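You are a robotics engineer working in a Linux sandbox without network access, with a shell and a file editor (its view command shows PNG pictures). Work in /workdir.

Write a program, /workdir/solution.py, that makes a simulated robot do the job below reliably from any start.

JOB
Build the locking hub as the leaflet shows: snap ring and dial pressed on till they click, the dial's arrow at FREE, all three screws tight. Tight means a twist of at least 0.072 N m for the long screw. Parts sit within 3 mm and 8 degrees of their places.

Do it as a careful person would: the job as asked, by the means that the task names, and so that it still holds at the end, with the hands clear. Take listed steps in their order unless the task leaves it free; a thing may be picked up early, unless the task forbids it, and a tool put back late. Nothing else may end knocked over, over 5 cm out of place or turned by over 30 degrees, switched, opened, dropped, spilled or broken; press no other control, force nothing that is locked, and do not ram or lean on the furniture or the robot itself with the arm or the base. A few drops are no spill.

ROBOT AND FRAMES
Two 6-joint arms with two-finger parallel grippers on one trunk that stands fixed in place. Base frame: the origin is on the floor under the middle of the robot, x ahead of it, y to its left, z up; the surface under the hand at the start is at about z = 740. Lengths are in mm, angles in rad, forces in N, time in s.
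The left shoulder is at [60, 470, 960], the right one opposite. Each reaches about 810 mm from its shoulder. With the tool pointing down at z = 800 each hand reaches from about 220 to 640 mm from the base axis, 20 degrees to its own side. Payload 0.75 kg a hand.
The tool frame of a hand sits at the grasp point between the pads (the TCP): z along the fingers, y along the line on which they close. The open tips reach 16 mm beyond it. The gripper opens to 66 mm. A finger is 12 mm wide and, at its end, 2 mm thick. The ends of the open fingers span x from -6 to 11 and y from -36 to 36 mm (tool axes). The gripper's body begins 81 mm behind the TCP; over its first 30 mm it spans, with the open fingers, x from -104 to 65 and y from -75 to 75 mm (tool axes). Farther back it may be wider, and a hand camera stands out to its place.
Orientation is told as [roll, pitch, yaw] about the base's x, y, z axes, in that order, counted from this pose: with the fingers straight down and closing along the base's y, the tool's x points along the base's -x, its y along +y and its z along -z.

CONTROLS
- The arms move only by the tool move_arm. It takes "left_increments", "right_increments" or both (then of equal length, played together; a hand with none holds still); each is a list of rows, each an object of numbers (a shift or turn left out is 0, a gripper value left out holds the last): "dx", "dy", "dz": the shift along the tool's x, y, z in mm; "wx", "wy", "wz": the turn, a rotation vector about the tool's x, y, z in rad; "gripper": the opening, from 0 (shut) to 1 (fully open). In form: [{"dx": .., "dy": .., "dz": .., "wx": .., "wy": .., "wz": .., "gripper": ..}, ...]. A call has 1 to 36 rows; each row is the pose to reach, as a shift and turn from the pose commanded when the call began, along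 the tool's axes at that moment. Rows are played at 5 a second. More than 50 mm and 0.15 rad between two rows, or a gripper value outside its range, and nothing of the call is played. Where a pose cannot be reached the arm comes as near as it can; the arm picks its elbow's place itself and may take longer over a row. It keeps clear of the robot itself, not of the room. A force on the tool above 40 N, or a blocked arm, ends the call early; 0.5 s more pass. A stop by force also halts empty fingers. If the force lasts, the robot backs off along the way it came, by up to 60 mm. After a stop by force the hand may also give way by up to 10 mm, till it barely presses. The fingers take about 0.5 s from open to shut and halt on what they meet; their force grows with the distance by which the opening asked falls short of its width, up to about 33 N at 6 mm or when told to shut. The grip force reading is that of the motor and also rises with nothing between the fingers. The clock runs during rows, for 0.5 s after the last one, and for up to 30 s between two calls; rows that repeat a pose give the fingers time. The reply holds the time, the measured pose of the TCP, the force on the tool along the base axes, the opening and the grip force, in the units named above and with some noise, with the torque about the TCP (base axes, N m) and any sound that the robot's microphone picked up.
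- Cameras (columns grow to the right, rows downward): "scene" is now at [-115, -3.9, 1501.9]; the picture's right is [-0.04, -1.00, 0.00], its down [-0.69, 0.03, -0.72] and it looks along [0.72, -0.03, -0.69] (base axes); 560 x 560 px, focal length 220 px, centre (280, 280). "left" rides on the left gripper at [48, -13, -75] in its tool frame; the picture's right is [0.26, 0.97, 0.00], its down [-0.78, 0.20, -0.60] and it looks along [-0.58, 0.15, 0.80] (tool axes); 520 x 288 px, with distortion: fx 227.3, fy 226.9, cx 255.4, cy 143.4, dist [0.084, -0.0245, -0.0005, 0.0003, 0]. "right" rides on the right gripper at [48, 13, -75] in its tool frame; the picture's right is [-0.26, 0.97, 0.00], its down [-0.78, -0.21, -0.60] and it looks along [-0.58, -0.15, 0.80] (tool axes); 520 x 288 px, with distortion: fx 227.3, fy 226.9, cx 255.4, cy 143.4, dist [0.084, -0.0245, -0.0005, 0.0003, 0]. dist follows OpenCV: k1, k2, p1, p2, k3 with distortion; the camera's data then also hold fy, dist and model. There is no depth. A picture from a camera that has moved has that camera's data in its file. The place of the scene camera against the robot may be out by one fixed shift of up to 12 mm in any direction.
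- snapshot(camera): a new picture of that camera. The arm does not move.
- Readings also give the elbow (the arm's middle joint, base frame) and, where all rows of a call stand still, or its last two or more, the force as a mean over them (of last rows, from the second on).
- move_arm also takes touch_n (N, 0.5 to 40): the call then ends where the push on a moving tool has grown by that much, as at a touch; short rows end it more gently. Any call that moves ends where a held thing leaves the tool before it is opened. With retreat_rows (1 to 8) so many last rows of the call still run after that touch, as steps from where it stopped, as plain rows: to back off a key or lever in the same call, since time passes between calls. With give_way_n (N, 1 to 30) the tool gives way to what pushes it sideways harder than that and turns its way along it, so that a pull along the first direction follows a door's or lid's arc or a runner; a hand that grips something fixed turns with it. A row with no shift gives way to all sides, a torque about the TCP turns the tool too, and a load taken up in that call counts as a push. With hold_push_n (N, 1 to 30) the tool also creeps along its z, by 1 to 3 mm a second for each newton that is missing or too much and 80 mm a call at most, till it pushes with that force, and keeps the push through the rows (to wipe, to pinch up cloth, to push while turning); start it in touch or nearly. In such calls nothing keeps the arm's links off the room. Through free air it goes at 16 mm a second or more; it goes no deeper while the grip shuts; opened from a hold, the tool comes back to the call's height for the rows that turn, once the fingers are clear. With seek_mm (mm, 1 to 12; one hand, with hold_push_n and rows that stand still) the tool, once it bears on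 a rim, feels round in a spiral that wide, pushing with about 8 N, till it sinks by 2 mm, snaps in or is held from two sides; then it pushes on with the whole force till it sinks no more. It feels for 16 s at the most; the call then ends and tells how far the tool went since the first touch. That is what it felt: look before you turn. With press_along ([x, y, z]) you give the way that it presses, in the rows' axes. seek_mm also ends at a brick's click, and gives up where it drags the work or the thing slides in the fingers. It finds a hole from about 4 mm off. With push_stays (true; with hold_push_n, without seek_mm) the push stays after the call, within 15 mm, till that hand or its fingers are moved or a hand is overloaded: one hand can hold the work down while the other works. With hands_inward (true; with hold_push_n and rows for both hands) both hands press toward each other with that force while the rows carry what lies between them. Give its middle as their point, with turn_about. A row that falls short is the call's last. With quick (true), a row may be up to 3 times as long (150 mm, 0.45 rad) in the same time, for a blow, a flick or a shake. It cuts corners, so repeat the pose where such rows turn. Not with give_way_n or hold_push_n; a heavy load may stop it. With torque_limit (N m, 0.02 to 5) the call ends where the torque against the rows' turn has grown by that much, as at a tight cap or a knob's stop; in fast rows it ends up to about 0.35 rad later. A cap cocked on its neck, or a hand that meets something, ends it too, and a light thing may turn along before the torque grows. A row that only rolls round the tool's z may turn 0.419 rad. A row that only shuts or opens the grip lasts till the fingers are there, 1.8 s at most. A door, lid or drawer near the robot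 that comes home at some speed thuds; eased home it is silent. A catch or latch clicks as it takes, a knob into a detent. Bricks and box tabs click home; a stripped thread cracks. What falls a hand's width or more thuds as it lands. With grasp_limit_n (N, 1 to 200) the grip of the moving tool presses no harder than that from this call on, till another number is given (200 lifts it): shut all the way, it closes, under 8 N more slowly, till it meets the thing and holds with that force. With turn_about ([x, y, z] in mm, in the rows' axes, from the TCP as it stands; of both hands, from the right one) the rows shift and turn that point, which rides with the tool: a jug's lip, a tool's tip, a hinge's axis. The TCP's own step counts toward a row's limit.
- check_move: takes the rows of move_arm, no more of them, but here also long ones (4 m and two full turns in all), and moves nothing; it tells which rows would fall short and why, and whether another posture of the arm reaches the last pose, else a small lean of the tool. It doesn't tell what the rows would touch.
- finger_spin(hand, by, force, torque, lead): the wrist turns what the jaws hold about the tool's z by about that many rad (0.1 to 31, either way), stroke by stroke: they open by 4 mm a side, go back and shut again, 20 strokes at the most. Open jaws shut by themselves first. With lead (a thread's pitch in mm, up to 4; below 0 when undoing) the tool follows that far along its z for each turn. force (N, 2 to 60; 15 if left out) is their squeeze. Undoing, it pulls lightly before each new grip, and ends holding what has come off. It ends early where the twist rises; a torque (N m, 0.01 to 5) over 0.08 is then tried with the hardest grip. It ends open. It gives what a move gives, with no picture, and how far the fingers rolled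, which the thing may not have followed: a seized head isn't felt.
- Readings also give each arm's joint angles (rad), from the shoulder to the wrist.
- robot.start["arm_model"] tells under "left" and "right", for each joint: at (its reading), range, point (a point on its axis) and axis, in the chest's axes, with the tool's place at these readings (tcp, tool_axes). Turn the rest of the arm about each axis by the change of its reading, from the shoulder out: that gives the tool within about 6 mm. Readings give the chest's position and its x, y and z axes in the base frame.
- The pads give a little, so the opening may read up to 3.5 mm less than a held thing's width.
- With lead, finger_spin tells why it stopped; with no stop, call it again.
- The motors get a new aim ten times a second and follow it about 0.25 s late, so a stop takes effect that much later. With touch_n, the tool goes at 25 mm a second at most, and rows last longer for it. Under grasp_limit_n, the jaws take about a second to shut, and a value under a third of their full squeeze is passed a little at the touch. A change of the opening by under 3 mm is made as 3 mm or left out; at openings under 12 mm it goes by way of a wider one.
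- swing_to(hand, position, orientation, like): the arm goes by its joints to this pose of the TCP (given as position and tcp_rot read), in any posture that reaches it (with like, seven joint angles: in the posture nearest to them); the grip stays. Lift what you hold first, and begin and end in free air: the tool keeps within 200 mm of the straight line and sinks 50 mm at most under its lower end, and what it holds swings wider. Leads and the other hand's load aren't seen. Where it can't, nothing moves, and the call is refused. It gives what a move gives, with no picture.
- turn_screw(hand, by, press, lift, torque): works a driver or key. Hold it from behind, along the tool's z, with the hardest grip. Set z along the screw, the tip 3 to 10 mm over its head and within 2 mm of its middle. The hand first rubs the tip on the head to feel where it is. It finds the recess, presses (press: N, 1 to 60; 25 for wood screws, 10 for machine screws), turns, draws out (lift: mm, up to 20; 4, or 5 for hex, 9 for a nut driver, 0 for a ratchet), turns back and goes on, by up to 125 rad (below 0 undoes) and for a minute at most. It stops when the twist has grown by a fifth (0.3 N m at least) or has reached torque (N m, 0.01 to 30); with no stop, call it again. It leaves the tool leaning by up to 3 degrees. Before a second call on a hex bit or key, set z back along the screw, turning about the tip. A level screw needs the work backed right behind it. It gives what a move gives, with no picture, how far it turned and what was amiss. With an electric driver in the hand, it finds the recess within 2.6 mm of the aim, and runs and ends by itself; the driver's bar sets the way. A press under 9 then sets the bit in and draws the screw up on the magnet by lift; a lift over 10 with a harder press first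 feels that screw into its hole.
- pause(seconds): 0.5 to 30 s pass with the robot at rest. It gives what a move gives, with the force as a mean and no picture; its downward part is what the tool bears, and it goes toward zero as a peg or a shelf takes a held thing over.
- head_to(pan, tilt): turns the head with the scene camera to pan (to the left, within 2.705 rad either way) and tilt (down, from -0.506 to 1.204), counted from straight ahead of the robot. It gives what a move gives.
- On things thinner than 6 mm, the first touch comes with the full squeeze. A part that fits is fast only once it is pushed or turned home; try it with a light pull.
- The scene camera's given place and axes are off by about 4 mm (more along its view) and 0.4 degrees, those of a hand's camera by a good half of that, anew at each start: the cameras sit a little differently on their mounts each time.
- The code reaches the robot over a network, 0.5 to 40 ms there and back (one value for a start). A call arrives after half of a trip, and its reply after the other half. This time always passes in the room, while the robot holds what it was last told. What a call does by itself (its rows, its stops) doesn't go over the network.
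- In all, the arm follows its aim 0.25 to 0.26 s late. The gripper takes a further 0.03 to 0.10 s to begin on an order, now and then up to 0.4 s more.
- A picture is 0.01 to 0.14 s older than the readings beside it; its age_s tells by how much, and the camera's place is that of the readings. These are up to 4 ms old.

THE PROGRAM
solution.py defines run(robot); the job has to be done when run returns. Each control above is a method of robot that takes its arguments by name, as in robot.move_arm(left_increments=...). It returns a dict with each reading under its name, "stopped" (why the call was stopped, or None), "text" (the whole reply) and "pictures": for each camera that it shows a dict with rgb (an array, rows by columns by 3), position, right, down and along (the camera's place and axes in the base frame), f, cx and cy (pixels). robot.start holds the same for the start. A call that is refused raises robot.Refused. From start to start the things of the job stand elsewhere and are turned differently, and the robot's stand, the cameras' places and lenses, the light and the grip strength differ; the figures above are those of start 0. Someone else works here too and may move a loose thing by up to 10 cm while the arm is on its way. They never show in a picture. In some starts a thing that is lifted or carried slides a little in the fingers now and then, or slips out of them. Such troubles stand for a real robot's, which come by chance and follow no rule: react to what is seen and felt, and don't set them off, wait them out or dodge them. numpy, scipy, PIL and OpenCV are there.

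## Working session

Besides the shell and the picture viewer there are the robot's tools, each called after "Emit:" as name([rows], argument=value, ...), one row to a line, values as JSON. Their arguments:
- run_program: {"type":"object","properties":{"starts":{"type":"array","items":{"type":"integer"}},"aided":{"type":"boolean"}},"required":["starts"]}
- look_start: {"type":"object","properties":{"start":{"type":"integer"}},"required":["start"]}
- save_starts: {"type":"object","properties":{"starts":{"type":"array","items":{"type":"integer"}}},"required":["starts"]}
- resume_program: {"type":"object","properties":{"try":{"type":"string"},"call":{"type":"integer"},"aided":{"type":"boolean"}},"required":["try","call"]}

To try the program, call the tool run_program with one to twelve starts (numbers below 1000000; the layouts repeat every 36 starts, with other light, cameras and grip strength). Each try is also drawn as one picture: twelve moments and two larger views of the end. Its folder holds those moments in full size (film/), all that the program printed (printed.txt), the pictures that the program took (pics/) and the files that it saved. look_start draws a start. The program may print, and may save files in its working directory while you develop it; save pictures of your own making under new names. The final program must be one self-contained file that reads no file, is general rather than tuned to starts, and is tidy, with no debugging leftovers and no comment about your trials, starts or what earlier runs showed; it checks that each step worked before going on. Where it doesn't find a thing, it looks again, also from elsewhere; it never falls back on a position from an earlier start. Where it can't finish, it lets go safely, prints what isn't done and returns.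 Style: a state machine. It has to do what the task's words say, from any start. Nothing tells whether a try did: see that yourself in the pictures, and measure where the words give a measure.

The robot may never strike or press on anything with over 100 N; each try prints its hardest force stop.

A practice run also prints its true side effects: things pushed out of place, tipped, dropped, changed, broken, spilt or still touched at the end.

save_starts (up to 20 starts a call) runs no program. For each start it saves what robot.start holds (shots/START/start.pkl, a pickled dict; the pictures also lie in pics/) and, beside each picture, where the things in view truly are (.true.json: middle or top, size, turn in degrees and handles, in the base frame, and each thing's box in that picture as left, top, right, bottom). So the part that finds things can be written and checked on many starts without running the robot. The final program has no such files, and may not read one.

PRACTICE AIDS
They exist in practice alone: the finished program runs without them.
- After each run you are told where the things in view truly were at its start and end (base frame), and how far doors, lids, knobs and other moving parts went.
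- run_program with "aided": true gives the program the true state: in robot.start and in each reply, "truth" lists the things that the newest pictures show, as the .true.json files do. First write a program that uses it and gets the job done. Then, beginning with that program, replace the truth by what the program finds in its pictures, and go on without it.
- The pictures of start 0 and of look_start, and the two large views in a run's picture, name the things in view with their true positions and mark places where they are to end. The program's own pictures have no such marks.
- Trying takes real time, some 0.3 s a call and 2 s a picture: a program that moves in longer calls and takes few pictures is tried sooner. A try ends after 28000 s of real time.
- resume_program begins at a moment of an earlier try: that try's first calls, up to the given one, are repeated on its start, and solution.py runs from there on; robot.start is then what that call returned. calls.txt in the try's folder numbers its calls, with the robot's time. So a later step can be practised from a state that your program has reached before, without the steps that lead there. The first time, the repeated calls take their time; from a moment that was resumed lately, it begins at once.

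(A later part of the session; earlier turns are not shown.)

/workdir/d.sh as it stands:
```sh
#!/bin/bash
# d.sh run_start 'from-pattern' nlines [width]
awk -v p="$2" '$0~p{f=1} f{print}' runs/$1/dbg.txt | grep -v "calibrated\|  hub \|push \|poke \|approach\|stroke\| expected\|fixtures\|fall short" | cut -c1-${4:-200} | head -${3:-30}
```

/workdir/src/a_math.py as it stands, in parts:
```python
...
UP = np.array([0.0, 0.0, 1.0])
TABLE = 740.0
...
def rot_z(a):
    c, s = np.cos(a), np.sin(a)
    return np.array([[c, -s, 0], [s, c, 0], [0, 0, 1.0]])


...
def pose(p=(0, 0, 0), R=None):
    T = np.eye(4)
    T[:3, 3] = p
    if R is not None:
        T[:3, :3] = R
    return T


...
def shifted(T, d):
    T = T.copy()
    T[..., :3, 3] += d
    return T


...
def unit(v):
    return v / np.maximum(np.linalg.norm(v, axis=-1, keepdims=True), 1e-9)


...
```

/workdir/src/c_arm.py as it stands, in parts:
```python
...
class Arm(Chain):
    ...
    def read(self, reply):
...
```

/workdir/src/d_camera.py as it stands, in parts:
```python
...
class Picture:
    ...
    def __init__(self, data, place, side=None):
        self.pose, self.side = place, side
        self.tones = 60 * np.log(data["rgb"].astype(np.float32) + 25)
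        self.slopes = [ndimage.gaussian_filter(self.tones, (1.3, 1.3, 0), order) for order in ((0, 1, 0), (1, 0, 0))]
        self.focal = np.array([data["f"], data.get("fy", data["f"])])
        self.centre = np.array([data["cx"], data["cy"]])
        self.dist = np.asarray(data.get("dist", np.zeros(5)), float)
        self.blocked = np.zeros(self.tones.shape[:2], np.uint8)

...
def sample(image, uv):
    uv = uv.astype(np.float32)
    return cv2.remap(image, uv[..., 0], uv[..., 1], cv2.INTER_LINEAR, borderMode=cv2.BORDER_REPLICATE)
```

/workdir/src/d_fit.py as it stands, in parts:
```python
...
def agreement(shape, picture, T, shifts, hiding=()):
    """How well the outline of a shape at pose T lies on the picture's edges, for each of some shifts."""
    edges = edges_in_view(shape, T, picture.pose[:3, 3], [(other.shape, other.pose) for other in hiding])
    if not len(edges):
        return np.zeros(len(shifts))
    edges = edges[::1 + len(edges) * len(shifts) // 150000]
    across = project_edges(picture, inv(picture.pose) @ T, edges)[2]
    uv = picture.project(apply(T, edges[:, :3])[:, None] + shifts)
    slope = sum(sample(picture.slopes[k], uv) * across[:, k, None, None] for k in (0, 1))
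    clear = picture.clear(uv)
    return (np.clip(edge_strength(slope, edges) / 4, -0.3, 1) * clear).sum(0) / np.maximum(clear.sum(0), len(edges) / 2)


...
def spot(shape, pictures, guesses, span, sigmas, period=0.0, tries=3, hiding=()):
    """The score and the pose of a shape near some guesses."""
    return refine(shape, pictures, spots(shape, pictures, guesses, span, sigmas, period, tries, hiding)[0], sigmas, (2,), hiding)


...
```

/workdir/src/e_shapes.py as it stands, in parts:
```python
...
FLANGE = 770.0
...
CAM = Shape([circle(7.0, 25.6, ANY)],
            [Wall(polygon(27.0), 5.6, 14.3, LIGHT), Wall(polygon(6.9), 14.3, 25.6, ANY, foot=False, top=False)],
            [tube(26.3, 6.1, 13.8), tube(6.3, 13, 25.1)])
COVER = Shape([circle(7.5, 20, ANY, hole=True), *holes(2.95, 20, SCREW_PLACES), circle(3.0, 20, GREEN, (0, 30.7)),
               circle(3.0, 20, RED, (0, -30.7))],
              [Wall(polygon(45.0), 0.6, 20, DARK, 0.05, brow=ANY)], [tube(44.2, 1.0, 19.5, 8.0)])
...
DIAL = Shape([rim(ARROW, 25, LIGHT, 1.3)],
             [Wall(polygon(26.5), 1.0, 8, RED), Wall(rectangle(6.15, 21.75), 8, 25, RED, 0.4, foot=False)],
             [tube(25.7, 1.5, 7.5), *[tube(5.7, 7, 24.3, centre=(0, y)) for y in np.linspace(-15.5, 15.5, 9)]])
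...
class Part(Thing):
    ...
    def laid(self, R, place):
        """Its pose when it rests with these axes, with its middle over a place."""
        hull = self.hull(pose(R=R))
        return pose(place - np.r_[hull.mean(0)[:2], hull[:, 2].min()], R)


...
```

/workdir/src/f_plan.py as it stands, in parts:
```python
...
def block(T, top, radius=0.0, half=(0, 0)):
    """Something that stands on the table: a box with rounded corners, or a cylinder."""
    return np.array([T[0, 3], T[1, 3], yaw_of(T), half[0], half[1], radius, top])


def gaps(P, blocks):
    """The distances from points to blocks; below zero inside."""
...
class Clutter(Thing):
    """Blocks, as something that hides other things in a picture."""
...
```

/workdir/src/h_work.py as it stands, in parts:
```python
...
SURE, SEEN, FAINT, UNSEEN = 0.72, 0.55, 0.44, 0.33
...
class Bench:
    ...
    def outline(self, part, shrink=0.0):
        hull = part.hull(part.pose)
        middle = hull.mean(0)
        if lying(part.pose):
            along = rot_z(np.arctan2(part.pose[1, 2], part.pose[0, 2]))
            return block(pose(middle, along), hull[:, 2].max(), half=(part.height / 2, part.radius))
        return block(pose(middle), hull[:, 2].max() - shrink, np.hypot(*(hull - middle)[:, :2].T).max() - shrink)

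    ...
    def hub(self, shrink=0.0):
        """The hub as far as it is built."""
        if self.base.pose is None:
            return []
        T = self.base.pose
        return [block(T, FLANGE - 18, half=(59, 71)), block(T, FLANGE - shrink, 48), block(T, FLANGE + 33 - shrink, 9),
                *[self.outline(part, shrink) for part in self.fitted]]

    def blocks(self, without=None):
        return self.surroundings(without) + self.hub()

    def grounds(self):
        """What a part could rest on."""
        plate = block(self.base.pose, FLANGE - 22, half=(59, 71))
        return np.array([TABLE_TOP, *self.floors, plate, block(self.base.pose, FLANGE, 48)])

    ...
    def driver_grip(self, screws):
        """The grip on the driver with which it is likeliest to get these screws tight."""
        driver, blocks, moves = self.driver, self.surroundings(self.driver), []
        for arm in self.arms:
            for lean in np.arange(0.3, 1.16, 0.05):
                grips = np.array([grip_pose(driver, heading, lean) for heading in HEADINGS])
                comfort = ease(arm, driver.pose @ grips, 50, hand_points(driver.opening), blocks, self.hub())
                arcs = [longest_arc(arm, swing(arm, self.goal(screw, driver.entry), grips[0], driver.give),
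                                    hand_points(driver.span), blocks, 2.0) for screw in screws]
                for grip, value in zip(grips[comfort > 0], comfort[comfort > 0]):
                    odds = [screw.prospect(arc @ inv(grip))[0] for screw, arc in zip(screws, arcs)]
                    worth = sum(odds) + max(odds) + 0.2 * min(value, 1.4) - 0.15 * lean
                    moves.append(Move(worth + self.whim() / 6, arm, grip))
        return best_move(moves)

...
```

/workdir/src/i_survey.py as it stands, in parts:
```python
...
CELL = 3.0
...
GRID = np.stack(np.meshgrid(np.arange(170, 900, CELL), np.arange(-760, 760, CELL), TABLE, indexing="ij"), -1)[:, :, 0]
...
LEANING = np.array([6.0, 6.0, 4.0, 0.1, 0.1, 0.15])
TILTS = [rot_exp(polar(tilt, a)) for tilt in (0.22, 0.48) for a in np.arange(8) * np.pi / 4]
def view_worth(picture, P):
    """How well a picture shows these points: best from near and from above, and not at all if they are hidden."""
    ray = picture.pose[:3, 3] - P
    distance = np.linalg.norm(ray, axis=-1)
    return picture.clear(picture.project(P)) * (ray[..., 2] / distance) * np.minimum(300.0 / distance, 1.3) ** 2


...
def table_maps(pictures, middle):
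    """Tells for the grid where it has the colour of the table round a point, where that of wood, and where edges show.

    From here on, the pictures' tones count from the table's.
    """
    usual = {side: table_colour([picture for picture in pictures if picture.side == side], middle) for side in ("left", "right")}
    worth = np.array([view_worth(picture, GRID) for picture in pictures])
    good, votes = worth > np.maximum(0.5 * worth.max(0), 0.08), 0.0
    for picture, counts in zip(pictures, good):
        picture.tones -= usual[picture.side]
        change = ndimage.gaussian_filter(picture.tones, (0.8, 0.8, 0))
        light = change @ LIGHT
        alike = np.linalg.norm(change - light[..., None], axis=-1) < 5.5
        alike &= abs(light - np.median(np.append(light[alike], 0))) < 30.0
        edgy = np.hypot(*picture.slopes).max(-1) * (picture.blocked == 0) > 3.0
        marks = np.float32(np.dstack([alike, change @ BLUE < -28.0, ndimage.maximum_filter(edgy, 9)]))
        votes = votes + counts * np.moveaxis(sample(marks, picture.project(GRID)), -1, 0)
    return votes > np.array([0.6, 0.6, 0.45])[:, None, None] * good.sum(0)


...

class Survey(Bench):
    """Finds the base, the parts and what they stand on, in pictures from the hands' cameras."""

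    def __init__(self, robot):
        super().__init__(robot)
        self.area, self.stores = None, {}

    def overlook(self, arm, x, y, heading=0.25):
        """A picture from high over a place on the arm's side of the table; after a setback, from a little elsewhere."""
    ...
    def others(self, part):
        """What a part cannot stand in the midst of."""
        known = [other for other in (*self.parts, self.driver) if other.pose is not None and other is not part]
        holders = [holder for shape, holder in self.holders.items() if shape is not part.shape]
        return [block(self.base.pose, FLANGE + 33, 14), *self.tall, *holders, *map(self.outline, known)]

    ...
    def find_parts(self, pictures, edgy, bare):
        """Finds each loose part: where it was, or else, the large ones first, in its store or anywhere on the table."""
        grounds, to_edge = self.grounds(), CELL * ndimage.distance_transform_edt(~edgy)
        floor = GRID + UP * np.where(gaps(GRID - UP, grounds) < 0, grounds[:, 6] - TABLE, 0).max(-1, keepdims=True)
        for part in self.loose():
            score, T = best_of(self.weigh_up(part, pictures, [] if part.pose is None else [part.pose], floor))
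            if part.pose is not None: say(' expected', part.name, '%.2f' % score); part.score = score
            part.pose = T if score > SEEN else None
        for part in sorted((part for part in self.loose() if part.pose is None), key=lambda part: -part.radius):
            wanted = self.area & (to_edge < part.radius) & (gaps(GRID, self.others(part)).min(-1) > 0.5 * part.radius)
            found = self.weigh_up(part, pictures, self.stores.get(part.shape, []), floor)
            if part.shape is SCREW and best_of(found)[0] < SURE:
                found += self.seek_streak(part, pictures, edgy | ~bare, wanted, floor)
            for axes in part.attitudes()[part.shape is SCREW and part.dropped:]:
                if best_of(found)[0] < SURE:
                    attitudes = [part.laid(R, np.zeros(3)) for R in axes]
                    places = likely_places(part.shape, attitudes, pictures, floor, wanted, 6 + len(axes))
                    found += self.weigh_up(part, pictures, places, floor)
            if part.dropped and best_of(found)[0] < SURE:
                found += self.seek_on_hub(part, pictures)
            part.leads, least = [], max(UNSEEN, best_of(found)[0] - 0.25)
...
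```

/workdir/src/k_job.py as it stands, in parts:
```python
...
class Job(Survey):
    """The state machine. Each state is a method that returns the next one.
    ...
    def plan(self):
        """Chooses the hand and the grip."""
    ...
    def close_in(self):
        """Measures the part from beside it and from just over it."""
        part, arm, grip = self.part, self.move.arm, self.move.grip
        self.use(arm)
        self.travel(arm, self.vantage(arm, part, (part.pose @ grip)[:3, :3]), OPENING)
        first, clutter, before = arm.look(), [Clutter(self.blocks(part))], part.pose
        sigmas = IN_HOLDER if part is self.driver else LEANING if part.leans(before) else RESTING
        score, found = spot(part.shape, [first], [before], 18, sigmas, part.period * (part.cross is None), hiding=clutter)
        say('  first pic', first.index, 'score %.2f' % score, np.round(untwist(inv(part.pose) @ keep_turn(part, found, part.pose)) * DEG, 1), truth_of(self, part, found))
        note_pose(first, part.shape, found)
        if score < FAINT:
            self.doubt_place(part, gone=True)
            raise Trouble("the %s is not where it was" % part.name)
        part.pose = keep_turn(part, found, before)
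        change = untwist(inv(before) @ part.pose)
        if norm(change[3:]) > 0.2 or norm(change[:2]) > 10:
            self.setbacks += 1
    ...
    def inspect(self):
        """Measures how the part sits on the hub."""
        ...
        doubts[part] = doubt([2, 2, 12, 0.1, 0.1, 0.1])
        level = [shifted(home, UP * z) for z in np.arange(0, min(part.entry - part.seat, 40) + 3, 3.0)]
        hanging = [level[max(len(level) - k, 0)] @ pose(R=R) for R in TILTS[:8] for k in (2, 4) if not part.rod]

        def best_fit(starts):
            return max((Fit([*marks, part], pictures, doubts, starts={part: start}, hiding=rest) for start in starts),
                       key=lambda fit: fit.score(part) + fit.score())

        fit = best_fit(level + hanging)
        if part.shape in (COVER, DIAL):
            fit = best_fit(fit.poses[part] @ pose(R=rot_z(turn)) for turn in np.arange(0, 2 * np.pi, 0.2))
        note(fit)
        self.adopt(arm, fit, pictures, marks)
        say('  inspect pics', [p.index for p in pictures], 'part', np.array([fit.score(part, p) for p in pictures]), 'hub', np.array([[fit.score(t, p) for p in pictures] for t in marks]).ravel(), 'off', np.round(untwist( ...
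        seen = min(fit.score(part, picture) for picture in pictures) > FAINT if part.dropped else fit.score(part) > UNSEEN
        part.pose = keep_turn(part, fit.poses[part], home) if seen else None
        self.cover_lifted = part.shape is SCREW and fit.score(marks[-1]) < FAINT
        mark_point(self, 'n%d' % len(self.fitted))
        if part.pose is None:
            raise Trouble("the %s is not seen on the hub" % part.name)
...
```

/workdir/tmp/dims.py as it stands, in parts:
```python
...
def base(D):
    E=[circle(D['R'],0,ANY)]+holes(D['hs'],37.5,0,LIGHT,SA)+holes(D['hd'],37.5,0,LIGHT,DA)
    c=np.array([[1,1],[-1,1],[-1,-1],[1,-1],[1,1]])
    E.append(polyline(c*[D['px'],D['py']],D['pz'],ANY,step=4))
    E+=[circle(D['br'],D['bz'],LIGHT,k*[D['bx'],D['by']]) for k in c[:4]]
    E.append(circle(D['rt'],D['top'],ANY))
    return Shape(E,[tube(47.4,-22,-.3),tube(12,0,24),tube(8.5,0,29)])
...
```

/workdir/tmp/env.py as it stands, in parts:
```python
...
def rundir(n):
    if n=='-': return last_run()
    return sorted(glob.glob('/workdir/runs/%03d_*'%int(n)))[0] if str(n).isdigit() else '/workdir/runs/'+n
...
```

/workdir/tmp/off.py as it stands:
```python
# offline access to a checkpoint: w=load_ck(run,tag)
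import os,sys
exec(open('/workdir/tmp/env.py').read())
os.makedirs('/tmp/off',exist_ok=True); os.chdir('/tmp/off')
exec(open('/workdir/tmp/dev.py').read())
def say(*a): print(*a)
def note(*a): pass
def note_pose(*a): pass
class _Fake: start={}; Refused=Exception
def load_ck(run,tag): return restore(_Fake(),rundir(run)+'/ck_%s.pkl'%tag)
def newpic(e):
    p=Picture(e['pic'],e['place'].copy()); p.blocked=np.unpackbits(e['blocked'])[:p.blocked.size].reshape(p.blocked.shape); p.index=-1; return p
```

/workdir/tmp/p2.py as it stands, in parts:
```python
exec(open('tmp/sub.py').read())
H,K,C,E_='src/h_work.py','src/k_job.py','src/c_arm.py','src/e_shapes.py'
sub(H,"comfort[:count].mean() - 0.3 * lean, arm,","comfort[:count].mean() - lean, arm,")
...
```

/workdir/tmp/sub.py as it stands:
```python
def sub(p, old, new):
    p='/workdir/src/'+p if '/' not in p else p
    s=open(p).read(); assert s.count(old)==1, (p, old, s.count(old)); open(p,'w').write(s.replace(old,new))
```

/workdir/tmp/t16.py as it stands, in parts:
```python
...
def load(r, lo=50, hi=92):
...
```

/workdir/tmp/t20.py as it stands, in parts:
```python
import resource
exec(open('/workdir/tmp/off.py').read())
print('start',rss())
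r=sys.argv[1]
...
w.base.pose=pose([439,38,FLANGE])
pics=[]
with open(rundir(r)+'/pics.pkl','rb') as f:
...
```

View /workdir/runs/064_start21/film.png

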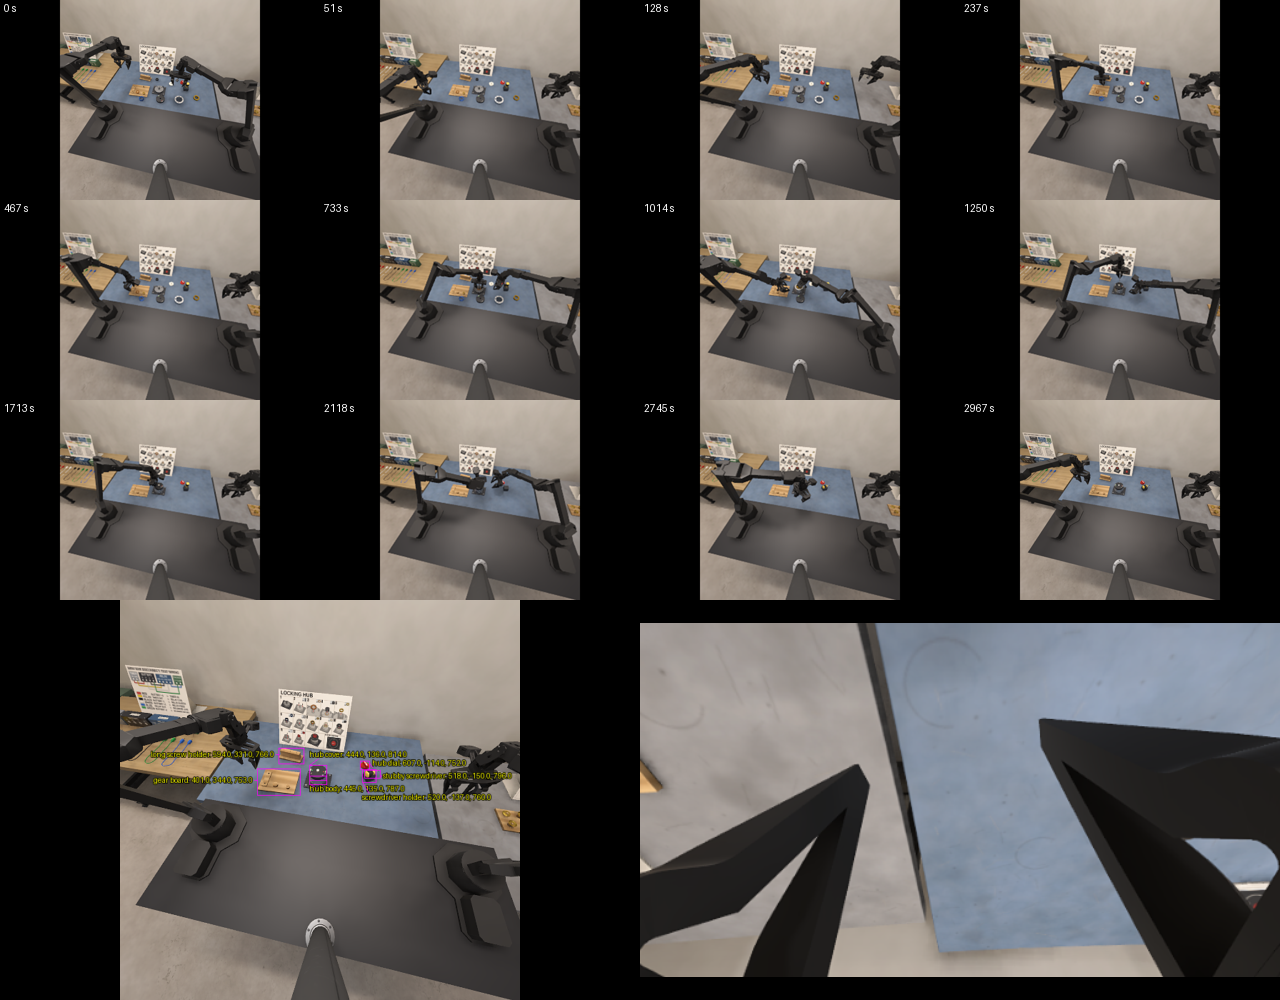

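```bash
cd /workdir && export OMP_NUM_THREADS=1 OPENBLAS_NUM_THREADS=1 && python3 - <<'EOF'
exec(open('tmp/sub.py').read())
sub('src/d_camera.py','''        self.slopes = [ndimage.gaussian_filter(self.tones, (1.3, 1.3, 0), order) for order in ((0, 1, 0), (1, 0, 0))]
''','''        self.blurred = ndimage.gaussian_filter(self.tones, (1.22, 1.22, 0))
''')
sub('src/d_fit.py','''    slope = sum(sample(picture.slopes[k], uv) * across[:, k, None, None] for k in (0, 1))
''','''    slope = sample(picture.blurred, uv + across[:, None] / 2) - sample(picture.blurred, uv - across[:, None] / 2)
''')
f='src/i_survey.py'
sub(f,"np.hypot(*picture.slopes).max(-1)","np.hypot(*np.gradient(picture.blurred, axis=(0, 1))).max(-1)")
sub(f,"    worth = np.array([view_worth(picture, GRID) for picture in pictures])\n","    worth = np.array([np.float32(view_worth(picture, GRID)) for picture in pictures])\n")
sub(f,'''        grounds, to_edge = self.grounds(), CELL * ndimage.distance_transform_edt(~edgy)
        floor = GRID + UP * np.where(gaps(GRID - UP, grounds) < 0, grounds[:, 6] - TABLE, 0).max(-1, keepdims=True)
''','''        to_edge = CELL * ndimage.distance_transform_edt(~edgy)
        floor = GRID + UP * np.max([(gaps(GRID - UP, [ground]) < 0) * (ground[6] - TABLE) for ground in self.grounds()], 0)
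''')
sub(f,'''            wanted = self.area & (to_edge < part.radius) & (gaps(GRID, self.others(part)).min(-1) > 0.5 * part.radius)
''','''            wanted = self.area & (to_edge < part.radius)
            for other in self.others(part):
                wanted &= gaps(GRID, [other])[..., 0] > 0.5 * part.radius
''')
f='src/h_work.py'
sub(f,"worth = sum(odds) + max(odds) + 0.2 * min(value, 1.4) - 0.15 * lean","worth = sum(odds) + max(odds) + 0.9 * min(value, 1.7) - 0.15 * lean - (lean > 1.0) * 0.3")
EOF
python3 tmp/t20.py 064_start24 | cut -c1-80; python3 tmp/t22.py | grep -E "^(left|right)"; for s in 29 28 20; do ./d.sh 064_start$s '== c3' 40 150 | grep -E "PLAN|pic .* score|TROUBLE|sought|expected drive" | grep -v " hub " | head -24; grep "sought drive" runs/064_start$s/dbg.txt | head -1; echo; done
```

```text
start 100/100 MB
pics 239/238 MB
maps 284/284 MB 2.141101837158203
fixtures 0.88 0.75 [362.1  270.99 740.29   7.33] [522.12 185.09 742.64  -2.1 ] [
fix 287/287 MB 4.06693959236145
 sought hub body 0.81 0 287/287 MB 13.1
 sought hub cover 0.83 0 288/287 MB 21.3
 sought clutch ring 0.65 0 288/287 MB 26.0
 sought nylon cam 0.71 0 288/287 MB 29.0
 sought hub dial 0.77 0 288/287 MB 34.3
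 sought return spring 0.80 0 288/287 MB 37.2
 sought bronze thrust washer 1.04 0 288/287 MB 37.4
 sought drive gear 0.58 0 288/287 MB 40.6
 sought stubby screwdriver 0.62 0 288/287 MB 44.4
 sought snap ring 0.96 0 288/287 MB 44.7
 sought long screw 0.90 2 288/287 MB 45.0
 sought long screw 0.89 1 288/287 MB 45.4
 sought long screw 0.87 0 288/287 MB 45.8
 sought dowel pin 1.05 1 288/287 MB 47.5
 sought dowel pin 0.88 0 288/287 MB 49.1
left 4.148542372964962 1.0499999999999998
right 4.65935325650026 0.8999999999999999
PLAN drive gear left worth 2.20 at [309. 332. 740.] tilt 0.00 lean 0.00 heading -3 turn 0 None False  t 502
  first pic 91 score 0.32 [-2.1 -1.2  1.6  0.  -0.1 -7. ] 
TROUBLE Trouble the drive gear is not where it was in close_in setbacks 0 t 512
 sought drive gear 0.49 1 None 
PLAN drive gear left worth 2.28 at [306. 331. 740.] tilt 0.00 lean 0.20 heading 179 turn 240 None False  t 643
  first pic 128 score 0.39 [ 3.3 -1.4 -3.  -0.1 -0.1 -4.1] 
TROUBLE Trouble the drive gear is not where it was in close_in setbacks 1 t 664
 sought drive gear 0.51 1 None 
PLAN drive gear left worth 2.42 at [306. 332. 740.] tilt 0.00 lean 0.10 heading 174 turn 60 None False  t 798
  first pic 165 score 0.29 [ -2.7  -0.1   0.7   0.   -0.1 -10.7] 
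TROUBLE Trouble the drive gear is not where it was in close_in setbacks 2 t 826
 sought drive gear 0.45 1 None 
PLAN drive gear left worth 2.27 at [307. 335. 744.] tilt 0.19 lean 0.10 heading 6 turn 120 None False  t 965
  first pic 202 score 0.36 [ 0.1  1.   2.8 -0.3 -0.6 -1.4] 
TROUBLE Trouble the drive gear is not where it was in close_in setbacks 3 t 989
 sought drive gear 0.49 1 None 
PLAN drive gear left worth 2.57 at [307. 330. 740.] tilt 0.00 lean 0.00 heading -10 turn 60 None False  t 1121
  first pic 239 score 0.38 [  0.7   2.8   3.   -0.1  -0.1 -27.5] 
TROUBLE Trouble the drive gear is not where it was in close_in setbacks 4 t 1155
 sought drive gear 0.48 1 None 
PLAN drive gear left worth 2.56 at [308. 331. 740.] tilt 0.00 lean 0.00 heading 168 turn 120 None False  t 1292
  first pic 276 score 0.25 [-3.1 -3.4  1.   0.  -0.  16.8] 
TROUBLE Trouble the drive gear is not where it was in close_in setbacks 5 t 1313
 sought drive gear 0.59 0 (array([310., 327., 751.]), 20) 
 sought drive gear 0.49 1 None 

PLAN drive gear left worth 1.84 at [333. 320. 743.] tilt 0.17 lean 0.42 heading 178 turn 180 None False  t 496
  first pic 91 score 0.44 [ -3.8   0.   -0.9  -3.7  -1.6 -25. ] 
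TROUBLE Trouble the drive gear is not where it was in close_in setbacks 0 t 506
 sought drive gear 0.48 1 None 
PLAN drive gear left worth 2.01 at [336. 322. 743.] tilt 0.15 lean 0.42 heading -174 turn 120 None False  t 643
  first pic 128 score 0.33 [-5.7 -2.9  0.7 -1.5  1.5 -7.9] 
TROUBLE Trouble the drive gear is not where it was in close_in setbacks 1 t 673
 sought drive gear 0.49 1 None 
PLAN drive gear left worth 2.31 at [338. 321. 748.] tilt 0.44 lean 0.60 heading -177 turn 120 None False  t 810
  first pic 165 score 0.72 [ 3.4 -2.4  2.   1.9 -2.  -2.8] 
  second pic 166 score [0.73 0.63] [-1.1 -0.8 -1.1 -0.4 -0.8 -0.7] [340.39 319.21 750.28]
PLAN snap ring left worth 2.21 at [395. 170. 764.] tilt 0.00 lean 0.42 heading -115 turn 70 None False  t 888
  first pic 175 score 0.76 [-0.7 -0.   0.9 -0.  -0.1 -0. ] 
  second pic 176 score [0.77 0.71] [ 0.6  0.3  0.8  0.1 -0.  -0.3] [395.16 170.   765.71]
 sought drive gear 0.47 1 None 

PLAN drive gear left worth 2.18 at [409. 143. 740.] tilt 0.00 lean 0.20 heading -173 turn 120 None False  t 475
  first pic 91 score 0.80 [  2.9   2.    3.    0.4  -0.  -13.6] 
PLAN drive gear left worth 2.28 at [412. 145. 740.] tilt 0.01 lean 0.20 heading 53 turn 300 None False  t 487
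  first pic 92 score 0.81 [-2.  -4.3  3.3 -0.3  0.3 -0.8] 
  second pic 93 score [0.82 0.  ] [ 0.  -0.   0.1  0.  -0.  -0. ] [408.93 141.65 743.49]
TROUBLE Trouble the two views of the drive gear do not agree in close_in setbacks 1 t 498
PLAN drive gear left worth 2.45 at [409. 142. 740.] tilt 0.00 lean 0.20 heading -68 turn 60 None False  t 506
  first pic 94 score 0.00 [12.2 19.9  0.   0.   0.  10.3] 
TROUBLE Trouble the drive gear is not where it was in close_in setbacks 2 t 510
 sought drive gear 0.88 0 (array([340., 211., 743.]), 0) 
PLAN drive gear left worth 2.06 at [340. 211. 740.] tilt 0.01 lean 0.35 heading 59 turn 240 None False  t 640
  first pic 131 score 0.81 [-0.6 -2.3  2.7 -0.1  0.2 -2.2] 
  second pic 132 score [0.82 0.77] [ 0.1  0.3  0.5 -0.   0.1  0.1] [340.81 209.22 743.34]
PLAN snap ring left worth 2.28 at [425. 299. 764.] tilt 0.00 lean 0.20 heading -161 turn 80 None False  t 710
  first pic 141 score 0.76 [ 2.8  0.2  2.2  0.1 -0.   0. ] 
  second pic 142 score [0.74 0.78] [-0.1  1.8  2.6  0.2  0.  -0.3] [427.46 300.83 768.79]
 sought drive gear 0.77 0 (array([409., 143., 741.]), 0) 
```

```bash
cd /workdir && export OMP_NUM_THREADS=1 OPENBLAS_NUM_THREADS=1 && python3 - <<'EOF'
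exec(open('tmp/sub.py').read())
f='src/i_survey.py'
sub(f,'''class Survey(Bench):''','''def spot_leaning(part, picture, place, span, hiding=()):
    """The score and the pose of a part that leans some way or other, with its lowest point about as high as a place."""
    return spot(part.shape, [picture], [part.laid(R, place) for R in TILTS], span, LEANING, part.period, 10, hiding)


class Survey(Bench):''')
f='src/k_job.py'
sub(f,'''        say('  first pic', first.index''','''        if score < SEEN and not part.rod:
            hull = part.hull(before)
            leaning = spot_leaning(part, first, np.r_[hull.mean(0)[:2], hull[:, 2].min()], 14, clutter)
            score, found = leaning if leaning[0] > SEEN else (score, found)
        say('  first pic', first.index''')
sub(f,'''        fit = best_fit(level + hanging)
        if part.shape in (COVER, DIAL):
            fit = best_fit(fit.poses[part] @ pose(R=rot_z(turn)) for turn in np.arange(0, 2 * np.pi, 0.2))
''','''        def settled(starts):
            fit = best_fit(starts)
            turns = np.arange(0, 2 * np.pi, 0.2) if part.shape in (COVER, DIAL) else []
            return best_fit(fit.poses[part] @ pose(R=rot_z(turn)) for turn in turns) if len(turns) else fit

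        fit = settled(level + hanging)
        if fit.score(part) < FAINT and not part.rod:
            _, part.pose = spot_leaning(part, pictures[0], home[:3, 3], 40)
            ray = unit(part.pose[:3, 3] - pictures[0].pose[:3, 3])
            astray = settled(shifted(part.pose, ray * depth) for depth in np.arange(-32, 17, 4))
            fit = astray if astray.score(part) > FAINT else fit
''')
EOF
cat > tmp/t23.py <<'EOF'
exec(open('/workdir/tmp/off.py').read())
def getpics(r,idx):
    out={}
    with open(rundir(r)+'/pics.pkl','rb') as f:
        for k in range(max(idx)+1):
            e=pickle.load(f)
            if k in idx: out[k]=newpic(e); out[k].index=k
    return out
if __name__=='__main__':
  for r,idx,pl in (('064_start29',(91,128,165,202,239,276),(308,331,740)),('064_start28',(91,128),(335,321,740)),('064_start20',(94,),(409,142,740))):
    w=load_ck(r,'c3'); P=getpics(r,idx); g=w.parts[3]
    for k in idx:
        t=time.time(); s,T=spot_leaning(g,P[k],np.array(pl,float),14,[Clutter(w.blocks(g))]); print(r,k,'%.2f'%s,T[:3,3],T[:3,2],'%.1f'%(time.time()-t))
  r='064_start30'; w=load_ck(r,'i9'); prs=[(169,170),(208,209),(247,248),(322,323),(361,362)]; P=getpics(r,sum(prs,()))
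  def mark_point(*a): pass
  Job.travel=lambda *a,**k:None; Job.watched=lambda *a:True
  for a,b in prs:
    w=load_ck(r,'i9'); arm=w.attempt.arm; arm.held=None
    arm.look=lambda *o:P[a]; arm.partner.look=lambda *o:P[b]; w.part.pose=None; t=time.time()
    try: st=w.inspect(); print(w.part.pose[:3,3],w.part.pose[:3,2],time.time()-t); st=st(); print(st.__name__)
    except Trouble as e: print(e); continue
    if a==169:
        w.plan()
EOF
python3 tmp/t23.py
```

```text
064_start29 91 0.66 [313.31 330.11 747.63] [-0.4   0.04  0.91] 0.7
064_start29 128 0.67 [312.12 331.28 746.78] [-0.44 -0.03  0.9 ] 0.5
064_start29 165 0.62 [313.28 330.39 747.71] [-0.43  0.01  0.9 ] 0.5
064_start29 202 0.43 [308.59 336.82 753.29] [-0.28 -0.32  0.9 ] 0.6
064_start29 239 0.68 [313.76 330.24 749.28] [-0.46  0.04  0.89] 0.5
064_start29 276 0.61 [314.24 331.57 748.87] [-0.45 -0.03  0.89] 0.6
064_start28 91 0.73 [342.12 319.37 751.04] [-0.45 -0.03  0.89] 0.4
064_start28 128 0.63 [341.14 319.19 751.85] [-0.47 -0.06  0.88] 0.6
064_start20 94 0.00 [423.78 131.45 748.47] [-0.33 -0.33  0.89] 0.9
  inspect pics [169, 170] part [0.84 0.79] hub [0.92 0.81 0.82 0.62 0.77 0.54 0.12 0.83] off [ 11.7 -15.5   8.4  16.2  16.3  -9.1] 
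[509.36 -35.1  812.42] [ 0.25 -0.3   0.92] 10.105958461761475
  JUDGE not seated [ 16.3 -19.9   7.1  16.2  16.3  -9.1]
planTraceback (most recent call last):
  File "/workdir/tmp/t23.py", line 23, in <module>
    w.plan()
    ~~~~~~^^
  File "/workdir/src/k_job.py", line 253, in plan
    raise Trouble("no hand can take the " + part.name)
Trouble: no hand can take the hub cover
```

```bash
cd /workdir && export OMP_NUM_THREADS=1 OPENBLAS_NUM_THREADS=1 && python3 - <<'EOF'
exec(open('tmp/sub.py').read())
f='src/h_work.py'
sub(f,'''        T = self.base.pose
        return [block(T, FLANGE - 18, half=(59, 71)), block(T, FLANGE - shrink, 48), block(T, FLANGE + 33 - shrink, 9),
                *[self.outline(part, shrink) for part in self.fitted]]
''','''        T = self.base.pose
        blocks = [block(T, FLANGE - 18, half=(59, 71)), block(T, FLANGE - shrink, 48), block(T, FLANGE + 33 - shrink, 9)]
        for part in self.fitted:
            steps = [block(part.pose, part.pose[2, 3] + top + 0.5 - shrink, radius) for *_, radius, _, _, top in CAM.tubes]
            blocks += steps if part.shape is CAM else [self.outline(part, shrink)]
        return blocks
''')
EOF
sed -i 's/for r,idx,pl in ((/for r,idx,pl in () and ((/; s/    if a==169:/    if 1:/' tmp/t23.py; python3 tmp/t23.py
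```

```text
  inspect pics [169, 170] part [0.84 0.79] hub [0.92 0.81 0.82 0.62 0.77 0.54 0.12 0.83] off [ 11.7 -15.5   8.4  16.2  16.3  -9.1] 
[509.36 -35.1  812.42] [ 0.25 -0.3   0.92] 10.27629041671753
  JUDGE not seated [ 16.3 -19.9   7.1  16.2  16.3  -9.1]
plan
PLAN hub cover right worth 1.58 at [509. -35. 812.] tilt 0.40 lean 0.28 heading -2 turn 0 None False  t 0
  inspect pics [208, 209] part [0.82 0.59] hub [0.91 0.81 0.84 0.56 0.79 0.56 0.15 0.83] off [ 11.6 -15.6   8.3  16.7  16.6  -8.8] 
[509.29 -35.11 812.26] [ 0.26 -0.31  0.92] 9.28319764137268
  JUDGE not seated [ 16.4 -20.4   6.8  16.7  16.6  -8.8]
plan
PLAN hub cover right worth 1.58 at [509. -35. 812.] tilt 0.41 lean 0.28 heading -2 turn 0 None False  t 0
  inspect pics [247, 248] part [0.84 0.55] hub [0.95 0.89 0.9  0.66 0.7  0.62 0.25 0.92] off [ 12.5 -15.    8.2  16.7  16.6  -8.4] 
[510.19 -34.55 812.21] [ 0.26 -0.3   0.92] 10.322038650512695
  JUDGE not seated [ 16.8 -19.4   6.8  16.7  16.6  -8.4]
plan
PLAN hub cover right worth 1.56 at [510. -35. 812.] tilt 0.41 lean 0.28 heading 9 turn 0 None False  t 0
  inspect pics [322, 323] part [0.83 0.71] hub [0.91 0.82 0.86 0.55 0.74 0.59 0.18 0.81] off [ 11.9 -15.5   8.8  16.2  16.5  -8.9] 
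[509.59 -35.05 812.77] [ 0.26 -0.3   0.92] 12.974314212799072
  JUDGE not seated [ 16.7 -20.1   7.4  16.2  16.5  -8.9]
plan
PLAN hub cover right worth 1.58 at [510. -35. 813.] tilt 0.40 lean 0.28 heading 9 turn 0 None False  t 0
  inspect pics [361, 362] part [0.83 0.63] hub [0.92 0.87 0.84 0.65 0.72 0.53 0.16 0.76] off [ 12.3 -14.8   8.3  15.6  16.4  -8.7] 
[509.97 -34.34 812.33] [ 0.26 -0.29  0.92] 10.234672784805298
  JUDGE not seated [ 16.7 -19.6   7.   15.6  16.4  -8.7]
plan
PLAN hub cover right worth 1.55 at [510. -34. 812.] tilt 0.40 lean 0.28 heading 9 turn 0 None False  t 0
```

```bash
cd /workdir; wc -l src/*.py; cat b.sh
```

```text
   121 src/a_math.py
   114 src/b_kin.py
   249 src/c_arm.py
    84 src/d_camera.py
   295 src/d_fit.py
   163 src/e_shapes.py
   176 src/f_plan.py
   451 src/h_work.py
   314 src/i_survey.py
   730 src/k_job.py
  2697 total
#!/bin/bash
# dev build: ./b.sh tmp/xN.py
cd /workdir; cat src/*.py tmp/dev.py "$@" > solution.py; python3 -m py_compile solution.py && echo built
```

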